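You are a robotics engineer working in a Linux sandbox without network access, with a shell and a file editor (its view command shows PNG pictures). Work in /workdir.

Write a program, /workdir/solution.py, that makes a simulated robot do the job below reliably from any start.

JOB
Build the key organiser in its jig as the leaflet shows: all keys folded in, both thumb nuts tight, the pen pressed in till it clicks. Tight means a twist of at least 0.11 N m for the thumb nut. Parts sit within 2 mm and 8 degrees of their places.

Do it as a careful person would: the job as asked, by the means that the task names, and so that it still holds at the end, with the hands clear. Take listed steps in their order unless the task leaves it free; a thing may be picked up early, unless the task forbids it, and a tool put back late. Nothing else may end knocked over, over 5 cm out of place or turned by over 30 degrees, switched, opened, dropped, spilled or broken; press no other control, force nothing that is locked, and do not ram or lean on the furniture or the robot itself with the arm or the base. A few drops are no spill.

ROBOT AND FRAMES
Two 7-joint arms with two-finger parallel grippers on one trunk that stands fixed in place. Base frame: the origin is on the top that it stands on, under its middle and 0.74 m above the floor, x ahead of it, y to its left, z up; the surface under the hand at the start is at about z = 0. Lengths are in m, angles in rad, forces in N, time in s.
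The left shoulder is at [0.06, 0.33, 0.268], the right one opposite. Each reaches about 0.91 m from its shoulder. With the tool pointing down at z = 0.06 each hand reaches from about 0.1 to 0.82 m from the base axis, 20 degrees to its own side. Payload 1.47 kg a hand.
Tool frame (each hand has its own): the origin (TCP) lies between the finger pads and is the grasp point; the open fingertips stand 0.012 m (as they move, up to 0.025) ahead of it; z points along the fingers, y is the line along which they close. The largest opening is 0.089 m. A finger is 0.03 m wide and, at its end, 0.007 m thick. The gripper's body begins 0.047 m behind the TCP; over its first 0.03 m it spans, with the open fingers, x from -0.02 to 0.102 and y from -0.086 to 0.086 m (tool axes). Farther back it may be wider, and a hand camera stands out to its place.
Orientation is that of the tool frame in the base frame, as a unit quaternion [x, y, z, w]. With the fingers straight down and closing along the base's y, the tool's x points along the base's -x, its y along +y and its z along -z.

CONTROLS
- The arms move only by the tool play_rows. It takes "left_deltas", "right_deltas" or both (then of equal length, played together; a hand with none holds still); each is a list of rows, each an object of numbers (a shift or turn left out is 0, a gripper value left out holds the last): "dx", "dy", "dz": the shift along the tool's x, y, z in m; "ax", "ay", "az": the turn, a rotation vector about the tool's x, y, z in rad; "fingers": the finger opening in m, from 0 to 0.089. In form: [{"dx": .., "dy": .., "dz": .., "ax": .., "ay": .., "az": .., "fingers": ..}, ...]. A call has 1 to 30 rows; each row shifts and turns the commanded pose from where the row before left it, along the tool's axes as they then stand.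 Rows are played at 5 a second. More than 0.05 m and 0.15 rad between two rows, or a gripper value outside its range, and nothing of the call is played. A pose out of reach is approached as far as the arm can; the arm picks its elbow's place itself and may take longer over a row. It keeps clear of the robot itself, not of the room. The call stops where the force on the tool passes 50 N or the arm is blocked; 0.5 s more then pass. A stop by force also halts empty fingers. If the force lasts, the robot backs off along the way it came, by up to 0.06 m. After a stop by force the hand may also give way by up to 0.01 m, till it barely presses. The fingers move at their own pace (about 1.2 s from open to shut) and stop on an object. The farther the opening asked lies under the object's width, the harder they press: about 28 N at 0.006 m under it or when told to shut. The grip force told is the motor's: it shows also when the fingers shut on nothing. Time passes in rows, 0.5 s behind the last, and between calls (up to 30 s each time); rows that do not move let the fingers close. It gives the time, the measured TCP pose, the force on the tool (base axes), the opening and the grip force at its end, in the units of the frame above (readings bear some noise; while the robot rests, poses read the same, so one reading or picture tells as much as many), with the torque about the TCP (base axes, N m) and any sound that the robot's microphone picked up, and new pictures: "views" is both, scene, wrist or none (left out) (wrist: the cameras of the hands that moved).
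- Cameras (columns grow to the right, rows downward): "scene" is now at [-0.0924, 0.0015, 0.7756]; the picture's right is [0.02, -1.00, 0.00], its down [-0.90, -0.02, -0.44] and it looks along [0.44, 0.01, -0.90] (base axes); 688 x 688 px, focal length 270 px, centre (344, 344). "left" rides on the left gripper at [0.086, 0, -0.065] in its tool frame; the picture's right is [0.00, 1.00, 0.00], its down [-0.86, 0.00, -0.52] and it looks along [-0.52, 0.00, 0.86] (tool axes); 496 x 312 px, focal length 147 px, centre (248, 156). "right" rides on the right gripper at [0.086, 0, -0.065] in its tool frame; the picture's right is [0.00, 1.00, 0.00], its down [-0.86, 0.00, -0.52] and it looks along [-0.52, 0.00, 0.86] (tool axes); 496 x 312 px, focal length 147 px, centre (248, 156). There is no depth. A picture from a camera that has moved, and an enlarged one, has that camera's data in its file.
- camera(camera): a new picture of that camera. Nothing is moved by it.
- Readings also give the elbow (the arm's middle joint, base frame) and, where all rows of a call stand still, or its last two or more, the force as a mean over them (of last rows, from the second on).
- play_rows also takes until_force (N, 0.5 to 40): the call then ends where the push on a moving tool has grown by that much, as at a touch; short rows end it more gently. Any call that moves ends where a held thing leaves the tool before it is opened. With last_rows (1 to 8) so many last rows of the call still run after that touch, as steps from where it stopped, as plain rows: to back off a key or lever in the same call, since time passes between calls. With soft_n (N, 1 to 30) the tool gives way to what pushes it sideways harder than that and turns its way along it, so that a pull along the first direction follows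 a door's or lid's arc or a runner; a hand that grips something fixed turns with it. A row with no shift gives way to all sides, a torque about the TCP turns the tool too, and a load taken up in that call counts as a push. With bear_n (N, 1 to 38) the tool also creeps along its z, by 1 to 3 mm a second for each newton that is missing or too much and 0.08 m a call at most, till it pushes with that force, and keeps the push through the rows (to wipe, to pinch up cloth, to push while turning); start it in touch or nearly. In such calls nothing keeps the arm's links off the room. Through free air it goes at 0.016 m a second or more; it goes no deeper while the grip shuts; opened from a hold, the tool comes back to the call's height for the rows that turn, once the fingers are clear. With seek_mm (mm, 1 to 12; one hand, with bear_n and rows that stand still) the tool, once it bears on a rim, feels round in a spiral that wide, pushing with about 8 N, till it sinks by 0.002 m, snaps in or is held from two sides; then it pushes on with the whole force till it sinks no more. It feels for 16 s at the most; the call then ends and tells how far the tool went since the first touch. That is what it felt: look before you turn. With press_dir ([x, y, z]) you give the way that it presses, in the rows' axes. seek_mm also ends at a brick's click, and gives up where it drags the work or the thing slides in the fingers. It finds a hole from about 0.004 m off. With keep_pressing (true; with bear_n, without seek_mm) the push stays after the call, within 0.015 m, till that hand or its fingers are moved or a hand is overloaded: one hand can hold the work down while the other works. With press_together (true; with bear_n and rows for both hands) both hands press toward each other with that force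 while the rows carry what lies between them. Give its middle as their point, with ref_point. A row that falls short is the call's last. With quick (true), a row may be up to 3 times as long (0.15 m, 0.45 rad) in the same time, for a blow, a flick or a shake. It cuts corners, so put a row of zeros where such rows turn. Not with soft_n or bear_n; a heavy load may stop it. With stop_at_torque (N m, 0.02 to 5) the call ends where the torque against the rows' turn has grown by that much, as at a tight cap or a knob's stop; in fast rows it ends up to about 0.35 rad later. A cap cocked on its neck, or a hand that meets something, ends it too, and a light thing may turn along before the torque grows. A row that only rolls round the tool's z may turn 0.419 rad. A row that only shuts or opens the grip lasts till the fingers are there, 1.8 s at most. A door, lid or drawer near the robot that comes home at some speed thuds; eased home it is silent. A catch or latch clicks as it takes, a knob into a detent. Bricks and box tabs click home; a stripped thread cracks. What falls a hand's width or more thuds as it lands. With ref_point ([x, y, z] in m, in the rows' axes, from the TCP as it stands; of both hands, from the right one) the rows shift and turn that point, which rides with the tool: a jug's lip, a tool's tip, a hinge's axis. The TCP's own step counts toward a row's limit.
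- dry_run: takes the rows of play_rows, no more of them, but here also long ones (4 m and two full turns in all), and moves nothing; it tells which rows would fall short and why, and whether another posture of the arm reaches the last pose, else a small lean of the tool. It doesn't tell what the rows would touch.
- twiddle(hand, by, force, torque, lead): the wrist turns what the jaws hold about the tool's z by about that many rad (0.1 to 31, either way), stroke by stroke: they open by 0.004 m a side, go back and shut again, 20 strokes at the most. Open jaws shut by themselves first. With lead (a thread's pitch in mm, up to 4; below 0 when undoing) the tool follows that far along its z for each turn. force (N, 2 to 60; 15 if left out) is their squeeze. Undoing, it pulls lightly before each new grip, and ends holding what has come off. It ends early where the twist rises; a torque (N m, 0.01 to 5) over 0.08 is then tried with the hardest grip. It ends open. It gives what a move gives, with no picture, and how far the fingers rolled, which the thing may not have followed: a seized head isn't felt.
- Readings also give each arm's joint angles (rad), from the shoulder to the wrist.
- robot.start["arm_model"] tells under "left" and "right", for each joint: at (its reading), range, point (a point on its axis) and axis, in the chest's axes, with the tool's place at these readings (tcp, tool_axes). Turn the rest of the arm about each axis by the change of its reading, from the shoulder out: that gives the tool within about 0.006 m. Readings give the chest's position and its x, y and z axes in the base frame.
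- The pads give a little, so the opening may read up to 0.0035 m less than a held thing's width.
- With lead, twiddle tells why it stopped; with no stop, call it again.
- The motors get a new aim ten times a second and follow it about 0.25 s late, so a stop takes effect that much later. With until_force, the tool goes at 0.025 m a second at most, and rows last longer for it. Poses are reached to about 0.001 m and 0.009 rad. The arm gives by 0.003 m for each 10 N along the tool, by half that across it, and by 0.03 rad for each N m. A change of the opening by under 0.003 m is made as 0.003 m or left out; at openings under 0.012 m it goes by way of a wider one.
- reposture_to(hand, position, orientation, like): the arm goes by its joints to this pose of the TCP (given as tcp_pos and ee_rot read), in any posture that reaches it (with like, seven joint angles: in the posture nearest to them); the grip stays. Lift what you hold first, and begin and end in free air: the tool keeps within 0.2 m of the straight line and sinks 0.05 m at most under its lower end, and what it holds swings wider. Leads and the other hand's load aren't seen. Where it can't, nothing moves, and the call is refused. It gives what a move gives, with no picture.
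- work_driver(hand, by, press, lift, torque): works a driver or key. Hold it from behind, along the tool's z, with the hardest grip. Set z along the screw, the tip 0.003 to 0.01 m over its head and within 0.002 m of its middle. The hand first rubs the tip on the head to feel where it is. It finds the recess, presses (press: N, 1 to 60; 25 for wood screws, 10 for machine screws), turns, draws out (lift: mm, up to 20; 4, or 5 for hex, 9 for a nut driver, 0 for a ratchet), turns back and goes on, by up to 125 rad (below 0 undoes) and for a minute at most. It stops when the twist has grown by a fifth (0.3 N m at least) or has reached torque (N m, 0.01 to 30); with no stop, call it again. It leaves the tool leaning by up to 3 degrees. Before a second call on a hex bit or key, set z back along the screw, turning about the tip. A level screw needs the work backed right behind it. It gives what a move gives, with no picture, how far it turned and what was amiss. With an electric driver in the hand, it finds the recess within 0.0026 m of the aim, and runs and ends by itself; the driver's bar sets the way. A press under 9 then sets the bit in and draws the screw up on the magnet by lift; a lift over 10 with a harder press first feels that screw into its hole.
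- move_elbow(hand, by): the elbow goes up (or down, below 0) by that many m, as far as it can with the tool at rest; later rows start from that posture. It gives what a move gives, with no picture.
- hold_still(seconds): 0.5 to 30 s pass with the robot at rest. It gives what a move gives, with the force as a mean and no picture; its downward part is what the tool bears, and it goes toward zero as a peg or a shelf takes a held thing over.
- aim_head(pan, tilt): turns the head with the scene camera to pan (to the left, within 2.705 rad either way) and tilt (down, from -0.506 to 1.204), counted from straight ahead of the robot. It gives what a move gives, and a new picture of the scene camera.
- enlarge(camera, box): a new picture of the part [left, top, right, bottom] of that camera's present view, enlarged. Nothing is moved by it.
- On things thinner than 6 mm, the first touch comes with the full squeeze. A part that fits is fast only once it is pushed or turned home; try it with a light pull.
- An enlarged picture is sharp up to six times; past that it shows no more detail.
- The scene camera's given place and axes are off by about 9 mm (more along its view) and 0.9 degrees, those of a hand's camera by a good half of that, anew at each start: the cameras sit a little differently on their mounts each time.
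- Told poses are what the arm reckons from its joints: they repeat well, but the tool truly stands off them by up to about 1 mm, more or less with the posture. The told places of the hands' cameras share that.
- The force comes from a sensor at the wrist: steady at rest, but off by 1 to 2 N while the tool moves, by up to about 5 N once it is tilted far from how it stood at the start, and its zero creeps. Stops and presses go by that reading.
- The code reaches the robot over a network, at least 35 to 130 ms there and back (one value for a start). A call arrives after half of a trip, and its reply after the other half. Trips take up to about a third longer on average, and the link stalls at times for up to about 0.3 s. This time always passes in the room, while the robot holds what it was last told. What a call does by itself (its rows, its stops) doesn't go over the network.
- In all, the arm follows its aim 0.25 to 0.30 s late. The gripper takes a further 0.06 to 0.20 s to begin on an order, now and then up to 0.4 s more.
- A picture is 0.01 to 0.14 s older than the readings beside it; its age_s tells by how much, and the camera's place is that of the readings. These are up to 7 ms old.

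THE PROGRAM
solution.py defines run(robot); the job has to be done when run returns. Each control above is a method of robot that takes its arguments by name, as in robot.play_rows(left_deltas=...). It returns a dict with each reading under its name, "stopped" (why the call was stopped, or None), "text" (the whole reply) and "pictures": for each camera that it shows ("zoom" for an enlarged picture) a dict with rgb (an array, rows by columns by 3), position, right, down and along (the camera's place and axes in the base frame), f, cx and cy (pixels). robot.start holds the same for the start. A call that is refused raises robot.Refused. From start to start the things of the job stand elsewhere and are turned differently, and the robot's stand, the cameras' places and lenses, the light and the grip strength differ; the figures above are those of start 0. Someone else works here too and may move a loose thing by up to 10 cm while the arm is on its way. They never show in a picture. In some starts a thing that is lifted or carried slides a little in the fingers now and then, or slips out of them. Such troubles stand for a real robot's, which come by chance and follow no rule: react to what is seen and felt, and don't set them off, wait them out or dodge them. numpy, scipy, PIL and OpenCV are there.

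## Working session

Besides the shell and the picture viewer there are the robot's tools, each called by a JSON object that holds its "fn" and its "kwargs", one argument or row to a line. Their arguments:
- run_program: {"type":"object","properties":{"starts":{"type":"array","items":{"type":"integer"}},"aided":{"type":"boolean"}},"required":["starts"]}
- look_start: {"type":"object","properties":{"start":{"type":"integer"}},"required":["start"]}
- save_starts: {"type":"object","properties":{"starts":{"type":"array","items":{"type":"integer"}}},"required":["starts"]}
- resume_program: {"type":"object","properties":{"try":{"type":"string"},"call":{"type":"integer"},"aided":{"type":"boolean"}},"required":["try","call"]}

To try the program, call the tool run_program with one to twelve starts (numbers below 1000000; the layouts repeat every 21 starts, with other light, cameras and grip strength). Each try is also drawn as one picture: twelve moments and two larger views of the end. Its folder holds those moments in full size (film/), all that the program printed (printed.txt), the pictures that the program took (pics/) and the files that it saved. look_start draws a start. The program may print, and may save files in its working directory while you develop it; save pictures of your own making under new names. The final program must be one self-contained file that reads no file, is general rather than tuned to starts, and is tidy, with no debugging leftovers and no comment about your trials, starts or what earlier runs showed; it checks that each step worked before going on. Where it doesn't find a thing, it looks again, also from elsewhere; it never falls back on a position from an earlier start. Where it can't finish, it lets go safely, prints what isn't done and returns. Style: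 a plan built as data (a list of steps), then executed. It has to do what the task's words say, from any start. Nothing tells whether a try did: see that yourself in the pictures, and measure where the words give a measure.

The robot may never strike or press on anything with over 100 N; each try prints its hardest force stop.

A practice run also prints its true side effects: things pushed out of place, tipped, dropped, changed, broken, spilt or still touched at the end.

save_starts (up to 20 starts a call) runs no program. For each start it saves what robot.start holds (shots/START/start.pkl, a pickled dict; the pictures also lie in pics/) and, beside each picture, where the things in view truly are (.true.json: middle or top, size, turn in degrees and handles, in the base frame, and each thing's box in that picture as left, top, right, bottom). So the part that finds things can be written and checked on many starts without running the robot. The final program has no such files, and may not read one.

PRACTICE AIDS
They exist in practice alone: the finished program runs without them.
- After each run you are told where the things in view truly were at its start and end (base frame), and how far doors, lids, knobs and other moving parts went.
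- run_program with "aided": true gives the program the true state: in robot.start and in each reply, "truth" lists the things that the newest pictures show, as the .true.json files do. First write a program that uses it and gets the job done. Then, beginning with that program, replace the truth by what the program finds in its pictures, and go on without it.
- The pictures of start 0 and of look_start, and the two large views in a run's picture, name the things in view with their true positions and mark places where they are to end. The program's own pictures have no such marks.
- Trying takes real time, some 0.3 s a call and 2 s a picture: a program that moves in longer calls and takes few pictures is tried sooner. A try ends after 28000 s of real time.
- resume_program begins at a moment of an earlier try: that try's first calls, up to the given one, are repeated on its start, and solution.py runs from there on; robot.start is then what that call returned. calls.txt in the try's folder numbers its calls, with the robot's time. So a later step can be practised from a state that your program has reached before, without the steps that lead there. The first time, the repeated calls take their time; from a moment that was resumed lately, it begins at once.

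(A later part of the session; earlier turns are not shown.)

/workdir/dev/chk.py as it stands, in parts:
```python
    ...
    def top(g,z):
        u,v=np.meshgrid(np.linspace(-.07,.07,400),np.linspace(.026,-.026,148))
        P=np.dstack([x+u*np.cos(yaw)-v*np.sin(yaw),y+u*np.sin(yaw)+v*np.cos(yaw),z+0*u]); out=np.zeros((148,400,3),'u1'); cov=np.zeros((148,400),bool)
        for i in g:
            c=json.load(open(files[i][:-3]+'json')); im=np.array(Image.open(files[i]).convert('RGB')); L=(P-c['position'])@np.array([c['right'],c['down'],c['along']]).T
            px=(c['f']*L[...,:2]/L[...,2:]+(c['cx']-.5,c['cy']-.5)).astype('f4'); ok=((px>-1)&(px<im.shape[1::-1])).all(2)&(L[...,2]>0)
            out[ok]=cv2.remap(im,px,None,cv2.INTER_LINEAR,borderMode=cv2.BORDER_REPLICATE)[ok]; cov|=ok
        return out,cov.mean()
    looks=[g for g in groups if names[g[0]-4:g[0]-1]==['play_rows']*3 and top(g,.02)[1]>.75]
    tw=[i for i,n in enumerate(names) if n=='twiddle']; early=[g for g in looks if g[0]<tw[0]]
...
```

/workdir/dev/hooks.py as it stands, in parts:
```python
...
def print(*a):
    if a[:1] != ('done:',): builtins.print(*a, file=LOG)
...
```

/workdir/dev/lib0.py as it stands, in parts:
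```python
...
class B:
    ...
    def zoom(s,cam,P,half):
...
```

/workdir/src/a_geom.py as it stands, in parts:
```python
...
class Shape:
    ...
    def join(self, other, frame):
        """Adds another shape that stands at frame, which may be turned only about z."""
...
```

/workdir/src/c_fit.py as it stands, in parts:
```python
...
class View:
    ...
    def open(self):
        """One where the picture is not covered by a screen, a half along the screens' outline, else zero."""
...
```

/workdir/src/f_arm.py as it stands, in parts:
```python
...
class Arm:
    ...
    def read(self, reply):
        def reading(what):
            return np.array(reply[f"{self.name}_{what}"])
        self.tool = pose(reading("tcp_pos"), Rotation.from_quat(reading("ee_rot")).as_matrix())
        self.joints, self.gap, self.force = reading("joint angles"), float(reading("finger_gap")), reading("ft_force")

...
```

```bash
cd /workdir; export OMP_NUM_THREADS=1; python3 dev/chk.py 037 41:0.224,-0.12,101 43:0.39,-0.212,-97 44:0.235,0.142,-55 45:0.264,-0.204,-34 46:0.283,0.108,-19 47:0.198,-0.065,-56 48:0.171,-0.062,-43 49:0.253,-0.176,138
```

```text
41 looks before the nuts 9 twiddle lengths [63, 61, 35, 12, 64, 62, 33, 13]
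43 looks before the nuts 9 twiddle lengths [63, 62, 36, 13, 64, 62, 35, 12]
44 looks before the nuts 9 twiddle lengths [65, 62, 23, 13, 63, 62, 35, 12]
45 looks before the nuts 9 twiddle lengths [62, 62, 25, 12, 61, 61, 35, 13]
46 looks before the nuts 9 twiddle lengths [65, 62, 24, 13, 63, 60, 36, 12]
47 looks before the nuts 9 twiddle lengths [63, 61, 35, 12, 64, 62, 35, 13]
48 looks before the nuts 9 twiddle lengths [64, 62, 35, 12, 63, 64, 36, 13]
49 looks before the nuts 9 twiddle lengths [63, 62, 36, 12, 64, 63, 34, 13]
```

View /workdir/pics/m.png

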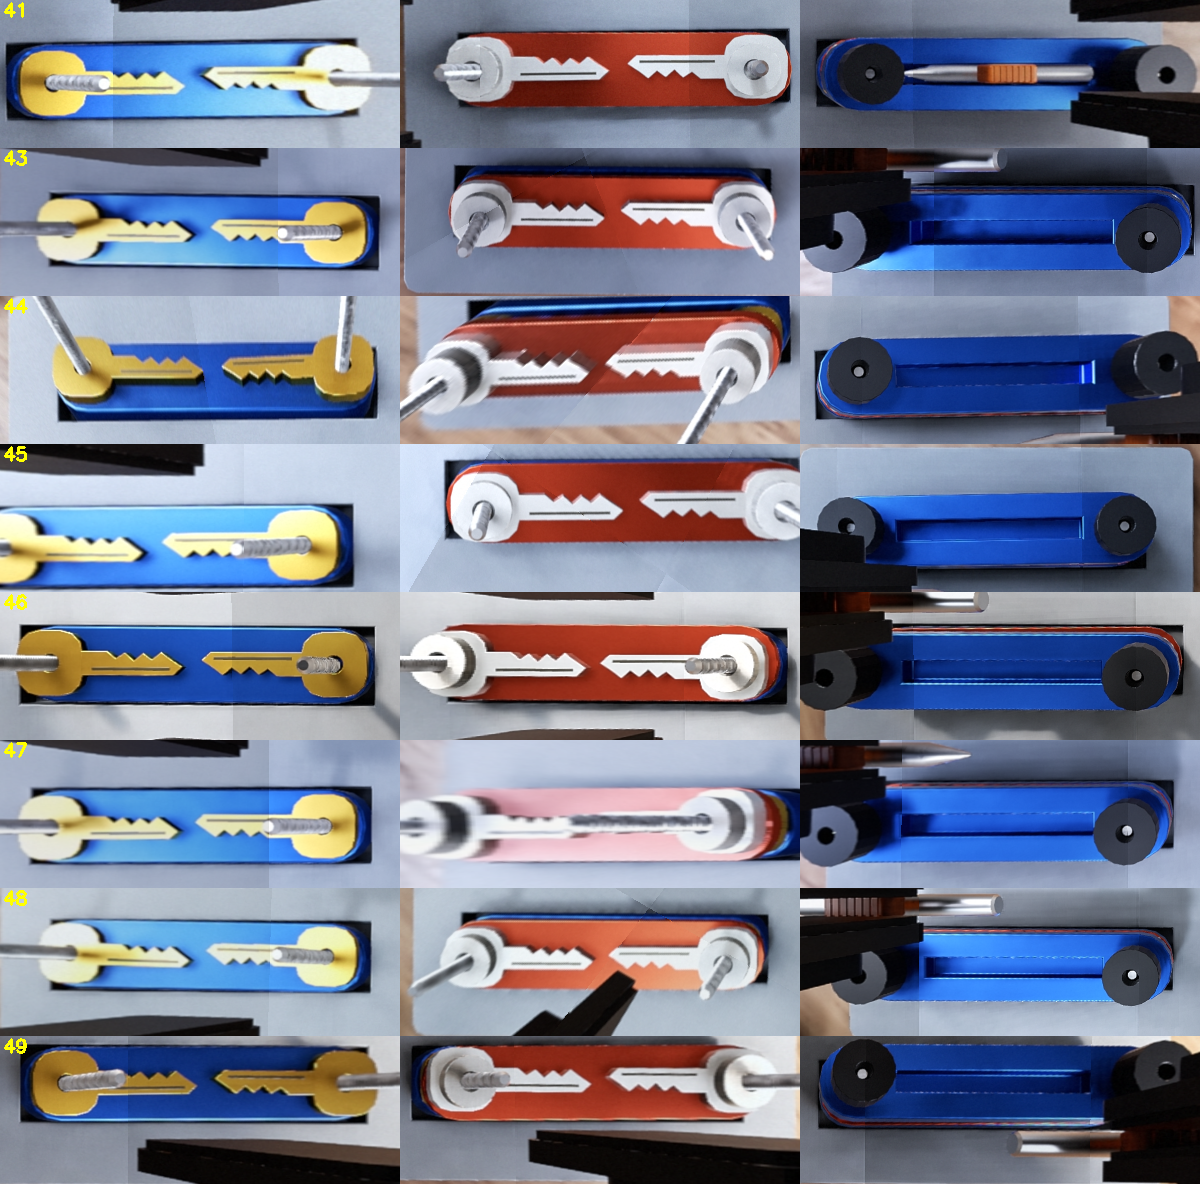

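{"fn": "run_program", "kwargs": {
  "starts": [50,51,52,53,54,55,56,57],
  "aided": false
}}

```text
start 50: the program ran to its end; ended at 854 s after 419 calls; force stops 0; side effects: none; picture: runs/038_start50/film.png
truly, at the start (base frame, m): key jig middle [0.28, 0.082, 0.009], turned 171.0 degrees; post scale middle [0.268, 0.346, 0.028], turned 10.0 degrees; brass door key middle [0.33, 0.308, 0.017], turned -90.0 degrees; brass door key middle [0.286, 0.305, 0.017], turned -90.0 degrees; steel door key middle [0.313, -0.209, 0.017], turned -121.0 degrees; steel door key middle [0.274, -0.186, 0.017], turned -121.0 degrees; liner plate middle [0.38, 0.28, 0.017], turned -90.0 degrees; spacer ring middle [0.33, 0.232, 0.018], turned -90.0 degrees; spacer ring middle [0.285, 0.232, 0.018], turned -90.0 degrees; pen scale middle [0.384, -0.285, 0.02], turned -121.0 degrees; thumb nut middle [0.298, -0.313, 0.014], turned 55.0 degrees; thumb nut middle [0.388, -0.167, 0.01], turned 145.0 degrees; mini pen middle [0.342, -0.258, 0.015], turned -121.0 degrees; key organiser parts board middle [0.36, 0.28, 0.009], turned -90.0 degrees; key organiser leaflet middle [0.577, -0.04, 0.133], turned -91.0 degrees; key organiser parts board middle [0.324, -0.249, 0.008], turned -121.0 degrees
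truly, at the end (base frame, m): key jig middle [0.28, 0.082, 0.009], turned 172.0 degrees; post scale middle [0.281, 0.082, 0.029], turned -9.0 degrees; liner plate middle [0.281, 0.083, 0.023], turned 171.0 degrees; pen scale middle [0.281, 0.082, 0.034], turned 171.0 degrees; thumb nut middle [0.327, 0.075, 0.044], turned 28.0 degrees; thumb nut middle [0.234, 0.089, 0.044], turned 140.0 degrees; mini pen middle [0.28, 0.082, 0.04], turned -9.0 degrees; key organiser parts board middle [0.36, 0.28, 0.009], turned -90.0 degrees; key organiser leaflet middle [0.577, -0.04, 0.133], turned -91.0 degrees; key organiser parts board middle [0.324, -0.249, 0.008], turned -121.0 degrees
done: lay the post scale in the jig's pocket
done: put a brass key on its post, folded in
done: put a brass key on its post, folded in
done: put the liner on the posts
done: put a steel key on its post, folded in
done: put a steel key on its post, folded in
done: put a spacer ring on its post
done: put a spacer ring on its post
done: put the pen scale on the posts, slot up
done: screw a thumb nut on tight
done: screw a thumb nut on tight
done: press the pen in till it clicks

start 51: the program ran to its end; ended at 972 s after 489 calls; force stops 0; side effects: none; picture: runs/038_start51/film.png
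truly, at the start (base frame, m): key jig middle [0.222, 0.005, 0.009], turned 61.0 degrees; post scale middle [0.291, 0.412, 0.029], turned -89.0 degrees; brass door key middle [0.276, 0.364, 0.018], turned -89.0 degrees; brass door key middle [0.231, 0.364, 0.017], turned -89.0 degrees; steel door key middle [0.264, -0.19, 0.017], turned -84.0 degrees; steel door key middle [0.219, -0.195, 0.017], turned -84.0 degrees; liner plate middle [0.326, 0.337, 0.017], turned -89.0 degrees; spacer ring middle [0.277, 0.288, 0.018], turned -89.0 degrees; spacer ring middle [0.232, 0.288, 0.018], turned -89.0 degrees; pen scale middle [0.367, -0.208, 0.02], turned -84.0 degrees; thumb nut middle [0.421, -0.217, 0.006], turned 83.0 degrees; thumb nut middle [0.303, -0.283, 0.014], turned 49.0 degrees; mini pen middle [0.394, -0.299, 0.006], turned 179.0 degrees; key organiser leaflet middle [0.539, 0.058, 0.133], turned -87.0 degrees; key organiser parts board middle [0.297, -0.215, 0.008], turned -84.0 degrees; key organiser parts board middle [0.306, 0.337, 0.009], turned -89.0 degrees
truly, at the end (base frame, m): key jig middle [0.222, 0.005, 0.009], turned 61.0 degrees; post scale middle [0.222, 0.004, 0.029], turned -119.0 degrees; brass door key middle [0.207, -0.023, 0.021], turned 61.0 degrees; brass door key middle [0.237, 0.031, 0.021], turned -119.0 degrees; steel door key middle [0.207, -0.024, 0.025], turned 61.0 degrees; steel door key middle [0.236, 0.031, 0.025], turned -119.0 degrees; liner plate middle [0.221, 0.004, 0.023], turned -119.0 degrees; spacer ring middle [0.198, -0.037, 0.028], turned -149.0 degrees; spacer ring middle [0.245, 0.046, 0.028], turned -91.0 degrees; pen scale middle [0.222, 0.005, 0.034], turned -120.0 degrees; thumb nut middle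 [0.245, 0.045, 0.044], turned 37.0 degrees; thumb nut middle [0.199, -0.037, 0.044], turned 56.0 degrees; mini pen middle [0.222, 0.004, 0.04], turned 60.0 degrees; key organiser parts board middle [0.297, -0.215, 0.008], turned -84.0 degrees; key organiser leaflet middle [0.539, 0.058, 0.133], turned -87.0 degrees; key organiser parts board middle [0.306, 0.337, 0.009], turned -89.0 degrees
done: lay the post scale in the jig's pocket
done: put a brass key on its post, folded in
done: put a brass key on its post, folded in
done: put the liner on the posts
done: put a steel key on its post, folded in
done: put a steel key on its post, folded in
done: put a spacer ring on its post
done: put a spacer ring on its post
done: put the pen scale on the posts, slot up
done: screw a thumb nut on tight
the fingers did not close on the thumb nut as they should
done: screw a thumb nut on tight
done: press the pen in till it clicks

start 52: the program ran to its end; ended at 896 s after 478 calls; force stops 0; side effects: none; picture: runs/038_start52/film.png
truly, at the start (base frame, m): key jig middle [0.365, 0.088, 0.009], turned 18.0 degrees; post scale middle [0.283, 0.255, 0.028], turned -132.0 degrees; brass door key middle [0.33, 0.308, 0.017], turned -90.0 degrees; brass door key middle [0.285, 0.307, 0.022], turned -91.0 degrees; steel door key middle [0.332, -0.244, 0.017], turned -90.0 degrees; steel door key middle [0.287, -0.245, 0.017], turned -90.0 degrees; liner plate middle [0.38, 0.28, 0.017], turned -90.0 degrees; spacer ring middle [0.33, 0.232, 0.018], turned -90.0 degrees; spacer ring middle [0.286, 0.231, 0.018], turned -88.0 degrees; pen scale middle [0.432, -0.272, 0.02], turned -90.0 degrees; thumb nut middle [0.386, -0.332, 0.014], turned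 11.0 degrees; thumb nut middle [0.389, -0.191, 0.014], turned 47.0 degrees; mini pen middle [0.305, -0.324, 0.011], turned 125.0 degrees; key organiser parts board middle [0.36, 0.28, 0.009], turned -90.0 degrees; key organiser leaflet middle [0.6, 0.083, 0.133], turned -86.0 degrees; key organiser parts board middle [0.362, -0.272, 0.008], turned -90.0 degrees
truly, at the end (base frame, m): key jig middle [0.365, 0.088, 0.009], turned 18.0 degrees; post scale middle [0.365, 0.087, 0.029], turned -162.0 degrees; brass door key middle [0.335, 0.077, 0.021], turned 18.0 degrees; brass door key middle [0.395, 0.097, 0.021], turned -162.0 degrees; liner plate middle [0.365, 0.087, 0.023], turned -162.0 degrees; spacer ring middle [0.409, 0.101, 0.028], turned -118.0 degrees; spacer ring middle [0.32, 0.073, 0.028], turned -115.0 degrees; pen scale middle [0.364, 0.087, 0.034], turned 17.0 degrees; thumb nut middle [0.32, 0.073, 0.044], turned -3.0 degrees; thumb nut middle [0.409, 0.102, 0.044], turned 19.0 degrees; mini pen middle [0.363, 0.087, 0.04], turned 17.0 degrees; key organiser leaflet middle [0.6, 0.083, 0.133], turned -86.0 degrees; key organiser parts board middle [0.36, 0.28, 0.009], turned -90.0 degrees; key organiser parts board middle [0.362, -0.272, 0.008], turned -90.0 degrees
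done: lay the post scale in the jig's pocket
done: put a brass key on its post, folded in
the brass key slipped out of the fingers
done: put a brass key on its post, folded in
done: put the liner on the posts
done: put a steel key on its post, folded in
done: put a steel key on its post, folded in
done: put a spacer ring on its post
done: put a spacer ring on its post
done: put the pen scale on the posts, slot up
done: screw a thumb nut on tight
the fingers did not close on the thumb nut as they should
done: screw a thumb nut on tight
done: press the pen in till it clicks

start 53: the program ran to its end; ended at 1006 s after 495 calls; force stops 0; side effects: none; picture: runs/038_start53/film.png
truly, at the start (base frame, m): key jig middle [0.289, 0.09, 0.009], turned 57.0 degrees; post scale middle [0.193, 0.282, 0.032], turned -128.0 degrees; brass door key middle [0.23, 0.308, 0.017], turned -91.0 degrees; brass door key middle [0.185, 0.307, 0.021], turned -90.0 degrees; steel door key middle [0.222, -0.23, 0.017], turned -94.0 degrees; steel door key middle [0.177, -0.227, 0.017], turned -94.0 degrees; liner plate middle [0.28, 0.28, 0.017], turned -90.0 degrees; spacer ring middle [0.23, 0.232, 0.018], turned -90.0 degrees; spacer ring middle [0.185, 0.232, 0.018], turned -90.0 degrees; pen scale middle [0.32, -0.265, 0.02], turned -94.0 degrees; thumb nut middle [0.197, -0.174, 0.014], turned 48.0 degrees; thumb nut middle [0.256, -0.354, 0.008], turned 102.0 degrees; mini pen middle [0.281, -0.168, 0.008], turned 90.0 degrees; key organiser leaflet middle [0.495, 0.079, 0.133], turned -86.0 degrees; key organiser parts board middle [0.26, 0.28, 0.009], turned -90.0 degrees; key organiser parts board middle [0.25, -0.26, 0.008], turned -94.0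 degrees
truly, at the end (base frame, m): key jig middle [0.289, 0.09, 0.009], turned 57.0 degrees; post scale middle [0.289, 0.089, 0.029], turned -123.0 degrees; brass door key middle [0.304, 0.116, 0.021], turned -132.0 degrees; brass door key middle [0.272, 0.063, 0.021], turned 57.0 degrees; liner plate middle [0.288, 0.089, 0.023], turned -123.0 degrees; spacer ring middle [0.315, 0.128, 0.028], turned -109.0 degrees; spacer ring middle [0.263, 0.049, 0.028], turned -123.0 degrees; pen scale middle [0.289, 0.088, 0.034], turned -123.0 degrees; thumb nut middle [0.263, 0.05, 0.044], turned 58.0 degrees; thumb nut middle [0.315, 0.128, 0.044], turned 147.0 degrees; mini pen middle [0.288, 0.087, 0.04], turned 57.0 degrees; key organiser leaflet middle [0.495, 0.079, 0.133], turned -86.0 degrees; key organiser parts board middle [0.26, 0.28, 0.009], turned -90.0 degrees; key organiser parts board middle [0.25, -0.259, 0.008], turned -94.0 degrees
done: lay the post scale in the jig's pocket
done: put a brass key on its post, folded in
done: put a brass key on its post, folded in
done: put the liner on the posts
done: put a steel key on its post, folded in
done: put a steel key on its post, folded in
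done: put a spacer ring on its post
done: put a spacer ring on its post
done: put the pen scale on the posts, slot up
done: screw a thumb nut on tight
done: screw a thumb nut on tight
done: press the pen in till it clicks

start 54: the program ran to its end; ended at 869 s after 456 calls; force stops 0; side effects: none; picture: runs/038_start54/film.png
truly, at the start (base frame, m): key jig middle [0.24, 0.117, 0.009], turned 81.0 degrees; post scale middle [0.247, 0.322, 0.035], turned -37.0 degrees; brass door key middle [0.28, 0.358, 0.017], turned -90.0 degrees; brass door key middle [0.235, 0.358, 0.017], turned -90.0 degrees; steel door key middle [0.272, -0.18, 0.017], turned -92.0 degrees; steel door key middle [0.227, -0.178, 0.017], turned -92.0 degrees; liner plate middle [0.33, 0.33, 0.017], turned -90.0 degrees; spacer ring middle [0.28, 0.281, 0.018], turned -93.0 degrees; spacer ring middle [0.235, 0.282, 0.018], turned -90.0 degrees; pen scale middle [0.371, -0.211, 0.02], turned -92.0 degrees; thumb nut middle [0.276, -0.285, 0.014], turned 27.0 degrees; thumb nut middle [0.358, -0.304, 0.008], turned 108.0 degrees; mini pen middle [0.323, -0.126, 0.011], turned -59.0 degrees; key organiser leaflet middle [0.559, 0.029, 0.133], turned -90.0 degrees; key organiser parts board middle [0.31, 0.33, 0.009], turned -90.0 degrees; key organiser parts board middle [0.301, -0.209, 0.008], turned -92.0 degrees
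truly, at the end (base frame, m): key jig middle [0.24, 0.116, 0.009], turned 81.0 degrees; post scale middle [0.241, 0.117, 0.029], turned 81.0 degrees; brass door key middle [0.245, 0.147, 0.021], turned -100.0 degrees; brass door key middle [0.235, 0.087, 0.021], turned 81.0 degrees; liner plate middle [0.24, 0.117, 0.023], turned -99.0 degrees; spacer ring middle [0.233, 0.07, 0.028], turned -131.0 degrees; spacer ring middle [0.248, 0.163, 0.028], turned -124.0 degrees; pen scale middle [0.24, 0.117, 0.034], turned 81.0 degrees; thumb nut middle [0.248, 0.163, 0.044], turned 3.0 degrees; thumb nut middle [0.233, 0.071, 0.044], turned -129.0 degrees; mini pen middle [0.24, 0.115, 0.04], turned 80.0 degrees; key organiser parts board middle [0.31, 0.33, 0.009], turned -90.0 degrees; key organiser parts board middle [0.301, -0.203, 0.008], turned -91.0 degrees; key organiser leaflet middle [0.559, 0.029, 0.133], turned -90.0 degrees
done: lay the post scale in the jig's pocket
done: put a brass key on its post, folded in
done: put a brass key on its post, folded in
done: put the liner on the posts
the steel key slipped out of the fingers
done: put a steel key on its post, folded in
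done: put a steel key on its post, folded in
done: put a spacer ring on its post
done: put a spacer ring on its post
done: put the pen scale on the posts, slot up
done: screw a thumb nut on tight
done: screw a thumb nut on tight
done: press the pen in till it clicks

start 55: the program ran to its end; ended at 889 s after 452 calls; force stops 0; side effects: none; picture: runs/038_start55/film.png
truly, at the start (base frame, m): key jig middle [0.292, 0.113, 0.009], turned 7.0 degrees; post scale middle [0.2, 0.261, 0.024], turned -1.0 degrees; brass door key middle [0.28, 0.358, 0.017], turned -90.0 degrees; brass door key middle [0.235, 0.358, 0.017], turned -90.0 degrees; steel door key middle [0.271, -0.195, 0.017], turned -93.0 degrees; steel door key middle [0.226, -0.193, 0.017], turned -93.0 degrees; liner plate middle [0.33, 0.33, 0.017], turned -90.0 degrees; spacer ring middle [0.28, 0.282, 0.018], turned -90.0 degrees; pen scale middle [0.369, -0.228, 0.02], turned -93.0 degrees; thumb nut middle [0.222, -0.269, 0.014], turned -93.0 degrees; mini pen middle [0.276, -0.283, 0.011], turned 46.0 degrees; key organiser leaflet middle [0.545, 0.079, 0.133], turned -89.0 degrees; key organiser parts board middle [0.299, -0.224, 0.008], turned -93.0 degrees; key organiser parts board middle [0.31, 0.33, 0.009], turned -90.0 degrees
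truly, at the end (base frame, m): key jig middle [0.292, 0.113, 0.009], turned 7.0 degrees; brass door key middle [0.323, 0.117, 0.021], turned -173.0 degrees; liner plate middle [0.292, 0.114, 0.023], turned -173.0 degrees; spacer ring middle [0.338, 0.119, 0.028], turned -87.0 degrees; pen scale middle [0.291, 0.113, 0.034], turned 7.0 degrees; thumb nut middle [0.338, 0.119, 0.044], turned 65.0 degrees; thumb nut middle [0.245, 0.108, 0.044], turned -136.0 degrees; mini pen middle [0.292, 0.113, 0.04], turned -173.0 degrees; key organiser leaflet middle [0.545, 0.079, 0.133], turned -89.0 degrees; key organiser parts board middle [0.31, 0.33, 0.009], turned -90.0 degrees; key organiser parts board middle [0.302, -0.218, 0.008], turned -94.0 degrees
done: lay the post scale in the jig's pocket
done: put a brass key on its post, folded in
done: put a brass key on its post, folded in
done: put the liner on the posts
done: put a steel key on its post, folded in
done: put a steel key on its post, folded in
done: put a spacer ring on its post
done: put a spacer ring on its post
done: put the pen scale on the posts, slot up
done: screw a thumb nut on tight
done: screw a thumb nut on tight
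done: press the pen in till it clicks

start 56: the program ran to its end; ended at 826 s after 423 calls; force stops 0; side effects: none; picture: runs/038_start56/film.png
truly, at the start (base frame, m): key jig middle [0.279, 0.13, 0.009], turned 25.0 degrees; post scale middle [0.277, 0.331, 0.035], turned 134.0 degrees; brass door key middle [0.28, 0.358, 0.017], turned -90.0 degrees; brass door key middle [0.235, 0.358, 0.017], turned -90.0 degrees; steel door key middle [0.282, -0.233, 0.017], turned -89.0 degrees; steel door key middle [0.237, -0.233, 0.017], turned -89.0 degrees; liner plate middle [0.33, 0.33, 0.017], turned -90.0 degrees; spacer ring middle [0.28, 0.282, 0.018], turned -90.0 degrees; spacer ring middle [0.235, 0.282, 0.018], turned -90.0 degrees; pen scale middle [0.382, -0.259, 0.02], turned -89.0 degrees; thumb nut middle [0.224, -0.285, 0.014], turned 179.0 degrees; thumb nut middle [0.25, -0.125, 0.006], turned -178.0 degrees; mini pen middle [0.418, -0.359, 0.007], turned -37.0 degrees; key organiser leaflet middle [0.546, 0.0, 0.133], turned -89.0 degrees; key organiser parts board middle [0.31, 0.33, 0.009], turned -90.0 degrees; key organiser parts board middle [0.312, -0.26, 0.008], turned -89.0 degrees
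truly, at the end (base frame, m): key jig middle [0.279, 0.13, 0.009], turned 25.0 degrees; post scale middle [0.279, 0.13, 0.029], turned -155.0 degrees; brass door key middle [0.307, 0.143, 0.021], turned -155.0 degrees; brass door key middle [0.251, 0.116, 0.021], turned 25.0 degrees; steel door key middle [0.307, 0.142, 0.025], turned -155.0 degrees; steel door key middle [0.25, 0.116, 0.025], turned 25.0 degrees; liner plate middle [0.279, 0.129, 0.023], turned -155.0 degrees; spacer ring middle [0.322, 0.149, 0.028], turned -88.0 degrees; spacer ring middle [0.236, 0.111, 0.028], turned -146.0 degrees; pen scale middle [0.279, 0.13, 0.034], turned 24.0 degrees; thumb nut middle [0.236, 0.11, 0.044], turned 151.0 degrees; thumb nut middle [0.321, 0.149, 0.044], turned 101.0 degrees; mini pen middle [0.278, 0.129, 0.04], turned 24.0 degrees; key organiser parts board middle [0.31, 0.33, 0.009], turned -90.0 degrees; key organiser parts board middle [0.319, -0.264, 0.008], turned -89.0 degrees; key organiser leaflet middle [0.546, 0.0, 0.133], turned -89.0 degrees
done: lay the post scale in the jig's pocket
done: put a brass key on its post, folded in
done: put a brass key on its post, folded in
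done: put the liner on the posts
done: put a steel key on its post, folded in
done: put a steel key on its post, folded in
done: put a spacer ring on its post
done: put a spacer ring on its post
done: put the pen scale on the posts, slot up
done: screw a thumb nut on tight
done: screw a thumb nut on tight
done: press the pen in till it clicks

start 57: the program ran to its end; ended at 877 s after 448 calls; force stops 0; side effects: none; picture: runs/038_start57/film.png
truly, at the start (base frame, m): key jig middle [0.282, 0.104, 0.009], turned -132.0 degrees; post scale middle [0.334, 0.42, 0.025], turned 112.0 degrees; brass door key middle [0.28, 0.358, 0.017], turned -90.0 degrees; brass door key middle [0.235, 0.358, 0.017], turned -90.0 degrees; steel door key middle [0.28, -0.182, 0.017], turned -90.0 degrees; steel door key middle [0.235, -0.182, 0.017], turned -90.0 degrees; liner plate middle [0.331, 0.331, 0.022], turned -89.0 degrees; spacer ring middle [0.28, 0.282, 0.018], turned -90.0 degrees; spacer ring middle [0.235, 0.282, 0.018], turned -90.0 degrees; pen scale middle [0.38, -0.21, 0.02], turned -90.0 degrees; thumb nut middle [0.307, -0.282, 0.014], turned -49.0 degrees; thumb nut middle [0.196, -0.285, 0.008], turned -54.0 degrees; mini pen middle [0.33, -0.209, 0.015], turned -90.0 degrees; key organiser leaflet middle [0.565, -0.02, 0.133], turned -90.0 degrees; key organiser parts board middle [0.31, 0.33, 0.009], turned -90.0 degrees; key organiser parts board middle [0.31, -0.21, 0.008], turned -90.0 degrees
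truly, at the end (base frame, m): key jig middle [0.282, 0.104, 0.009], turned -132.0 degrees; post scale middle [0.282, 0.104, 0.029], turned 48.0 degrees; liner plate middle [0.283, 0.104, 0.023], turned -132.0 degrees; pen scale middle [0.283, 0.104, 0.034], turned -131.0 degrees; thumb nut middle [0.314, 0.139, 0.044], turned 13.0 degrees; thumb nut middle [0.251, 0.069, 0.044], turned -45.0 degrees; mini pen middle [0.284, 0.105, 0.04], turned -131.0 degrees; key organiser parts board middle [0.31, 0.33, 0.009], turned -90.0 degrees; key organiser leaflet middle [0.565, -0.02, 0.133], turned -90.0 degrees; key organiser parts board middle [0.31, -0.21, 0.008], turned -90.0 degrees
done: lay the post scale in the jig's pocket
done: put a brass key on its post, folded in
done: put a brass key on its post, folded in
done: put the liner on the posts
done: put a steel key on its post, folded in
done: put a steel key on its post, folded in
done: put a spacer ring on its post
done: put a spacer ring on its post
done: put the pen scale on the posts, slot up
done: screw a thumb nut on tight
done: screw a thumb nut on tight
done: press the pen in till it clicks
```

```bash
cd /workdir; export OMP_NUM_THREADS=1; python3 dev/chk.py 038 50:0.28,0.082,172 51:0.222,0.005,61 52:0.365,0.088,18 53:0.289,0.09,57 54:0.24,0.116,81 55:0.292,0.113,7 56:0.279,0.13,25 57:0.282,0.104,-132
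```

```text
50 looks before the nuts 9 twiddle lengths [65, 62, 36, 13, 63, 62, 35, 12]
51 looks before the nuts 9 twiddle lengths [60, 61, 36, 12, 65, 61, 35, 12]
52 looks before the nuts 9 twiddle lengths [64, 62, 34, 13, 66, 63, 24, 12]
53 looks before the nuts 9 twiddle lengths [64, 62, 35, 13, 65, 62, 34, 13]
54 looks before the nuts 9 twiddle lengths [64, 60, 24, 12, 63, 62, 34, 12]
55 looks before the nuts 9 twiddle lengths [63, 61, 35, 13, 64, 62, 34, 12]
56 looks before the nuts 9 twiddle lengths [62, 62, 36, 13, 68, 62, 23, 12]
57 looks before the nuts 9 twiddle lengths [65, 62, 25, 13, 66, 61, 25, 13]
```

View /workdir/pics/m.png

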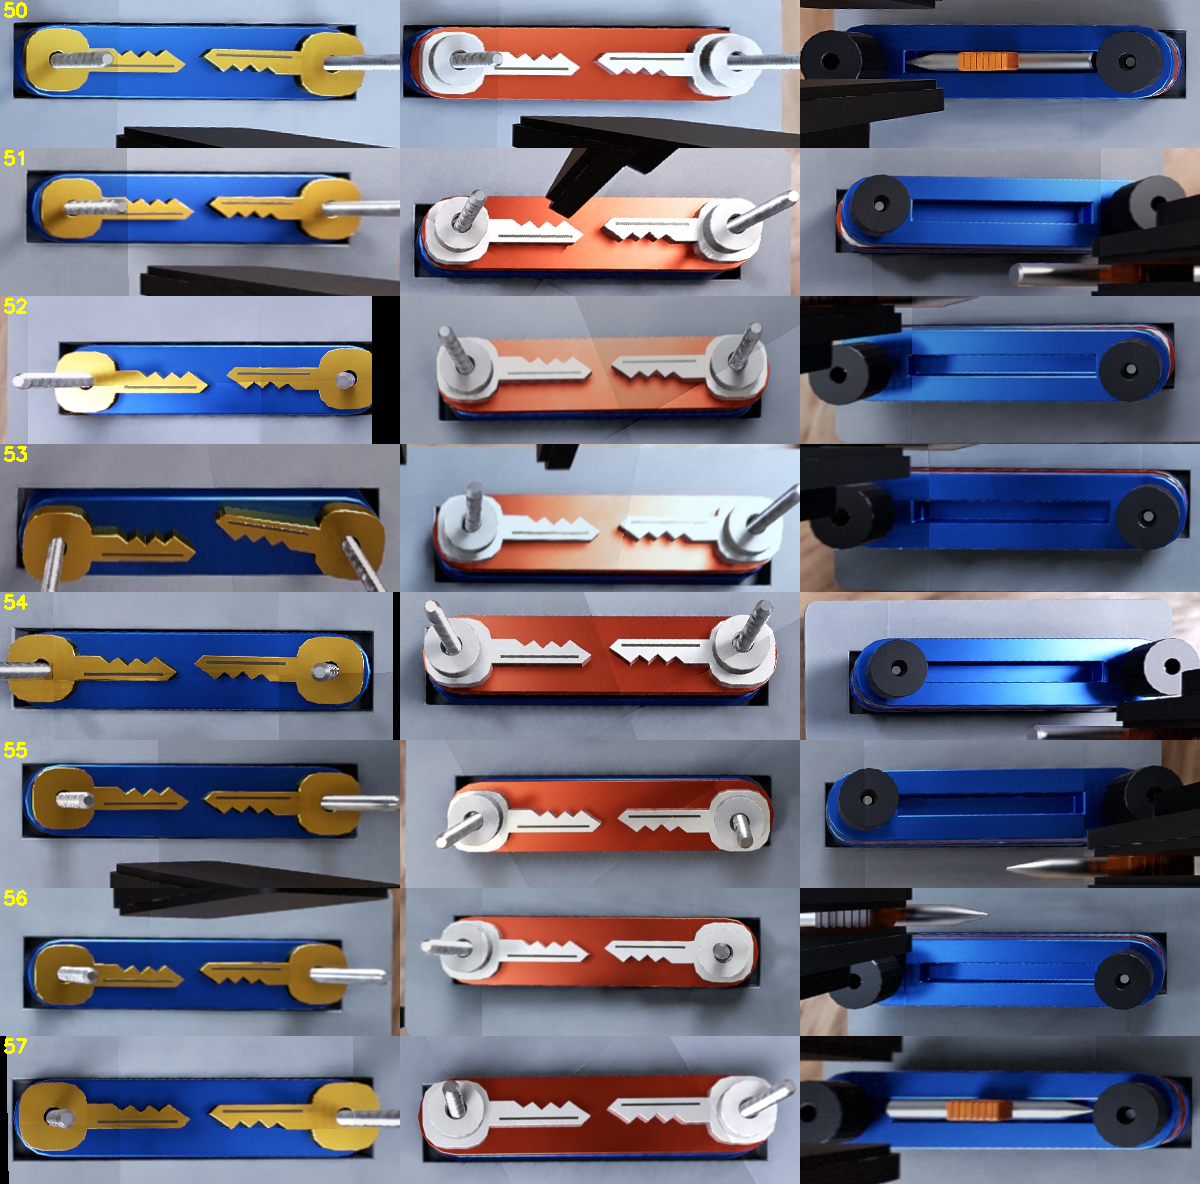

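```bash
cd /workdir; export OMP_NUM_THREADS=1; python3 - <<'E'
import sys
src=open('dev/chk.py').read()
src=src[:src.index("    looks=[g")]+'''    sel=[g for g in groups if top(g,.022)[1]>.6 and 60<float(calls[g[0]][1])<260][:12]
    ims=[]
    for g in sel:
        im=top(g,.022)[0]; cv2.putText(im,f"{g[0]+1} {calls[g[0]][1]}s",(3,16),0,.55,(255,255,0),2); ims.append(im)
    ims+=[0*ims[0]]*(-len(ims)%3)
    Image.fromarray(np.vstack([np.hstack(ims[k:k+3]) for k in range(0,len(ims),3)])).save('/workdir/pics/m.png')
    print(' '.join(f"{c[0]}:{c[3][:4]}" for c in calls[60:200] if c[3]!='enlarge'))
'''
sys.argv=['x','038','53:0.289,0.09,57']; exec(src)
E
```

```text
62:play 63:play 64:play 65:play 66:hold 69:repo 70:hold 73:repo 74:repo 75:hold 78:repo 79:repo 80:dry_ 81:hold 83:play 84:hold 86:play 87:play 88:play 89:play 90:play 91:play 92:repo 93:repo 94:dry_ 95:hold 98:play 99:play 100:play 101:play 102:play 103:hold 106:repo 107:repo 108:repo 109:repo 110:repo 111:repo 112:dry_ 113:play 114:hold 116:play 117:hold 119:play 120:play 121:play 122:play 123:play 124:play 125:play 126:repo 127:repo 128:dry_ 129:hold 134:play 135:play 136:play 137:play 138:hold 141:repo 142:repo 143:repo 144:repo 145:repo 146:dry_ 147:play 148:hold 151:play 152:hold 155:play 156:play 157:play 158:play 159:play 160:play 161:repo 162:dry_ 163:hold 172:play 173:play 174:play 175:play 176:hold 179:repo 180:repo 181:repo 182:repo 183:dry_ 184:play 185:hold 187:play 188:hold 190:play 191:play 192:play 193:play 194:play 195:play 196:repo 197:dry_ 198:hold
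```

View /workdir/pics/m.png

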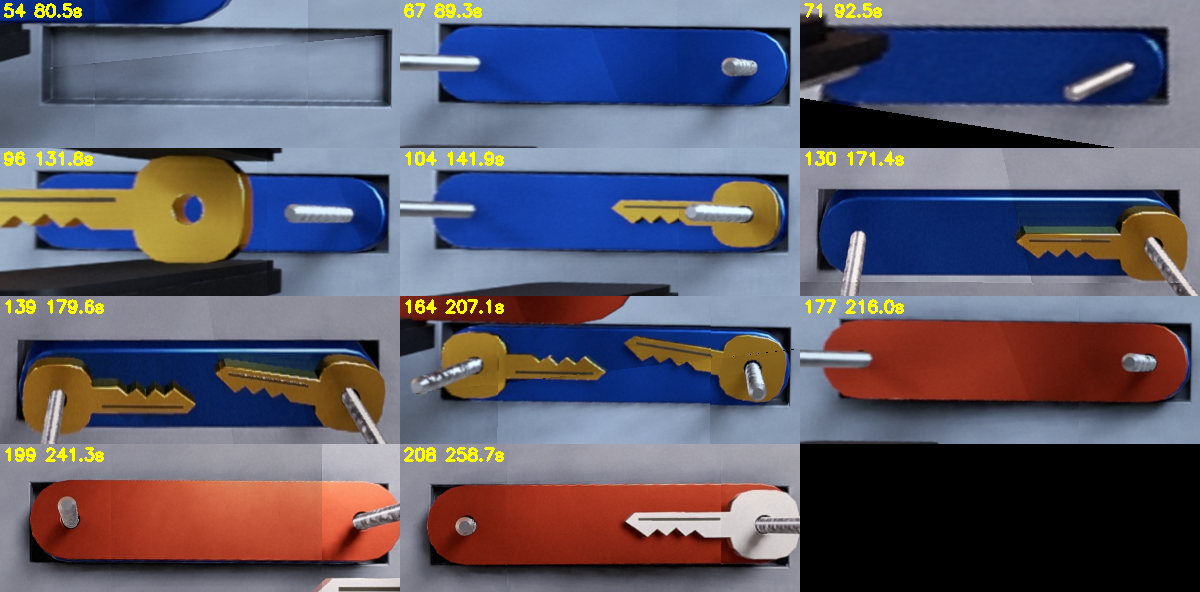

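```bash
cd /workdir; export OMP_NUM_THREADS=1; for d in runs/02[6-9]_start* runs/030_start*; do awk -v d=$d '/^STEP/{s=$2} /over .* w55/{print d, "step", s, $3,$4,$6,$7,$8,$9}' $d/log.txt; done | sort | uniq -c
python3 - <<'E'
import glob,numpy as np,cv2
from PIL import Image
d='/workdir/runs/038_start53'; names=[l.split()[3] for l in open(d+'/calls.txt')]
files=sorted(glob.glob(d+'/pics/*zoom.png'),key=lambda f:int(f.split('/')[-1].split('_')[0])); at=[i for i,n in enumerate(names) if n=='enlarge']; F=dict(zip(at,files[-len(at):]))
L=lambda c:np.array(Image.open(F[c-1]).convert('RGB'))
a=np.vstack([np.hstack([L(130),L(131)]),np.hstack([L(132),L(133)])]); b=np.vstack([L(115),L(118)])
im=np.hstack([b,a]); Image.fromarray(cv2.resize(im,None,fx=1200/im.shape[1],fy=1200/im.shape[1],interpolation=cv2.INTER_AREA)).save('pics/m.png')
E
```

```text
      1 runs/026_start11 step 2 left fit 3.1 w55 lean26 [
      1 runs/026_start5 step 4 right fit 3.1 w55 lean26 [-0.01
      1 runs/027_start2 step 2 left fit 3.8 w55 lean6 floor
      1 runs/027_start2 step 2 left fit 3.9 w55 lean7 floor
      1 runs/027_start2 step 2 left lay 7.1 w55 lean0 floor
      1 runs/027_start2 step 2 left lay 7.3 w55 lean22 floor
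      1 runs/027_start2 step 2 left lay 7.4 w55 lean0 floor
      1 runs/027_start2 step 2 left lay 7.5 w55 lean0 floor
      1 runs/027_start2 step 2 left lay 7.8 w55 lean22 floor
      2 runs/027_start2 step 2 right fit 3.3 w55 lean5 floor
      1 runs/027_start2 step 2 right fit 3.3 w55 lean6 floor
      1 runs/027_start2 step 2 right fit 3.7 w55 lean6 floor
      1 runs/027_start2 step 2 right fit 3.8 w55 lean6 floor
      1 runs/027_start2 step 2 right fit 3.9 w55 lean6 floor
      1 runs/028_start11 step 2 left fit 3.7 w55 lean36 [
      1 runs/029_start23 step 2 right fit 4.5 w55 lean7 floor
      1 runs/029_start26 step 4 right fit 3.1 w55 lean26 [-0.01
      1 runs/030_start32 step 2 right fit 3.1 w55 lean26 [
```

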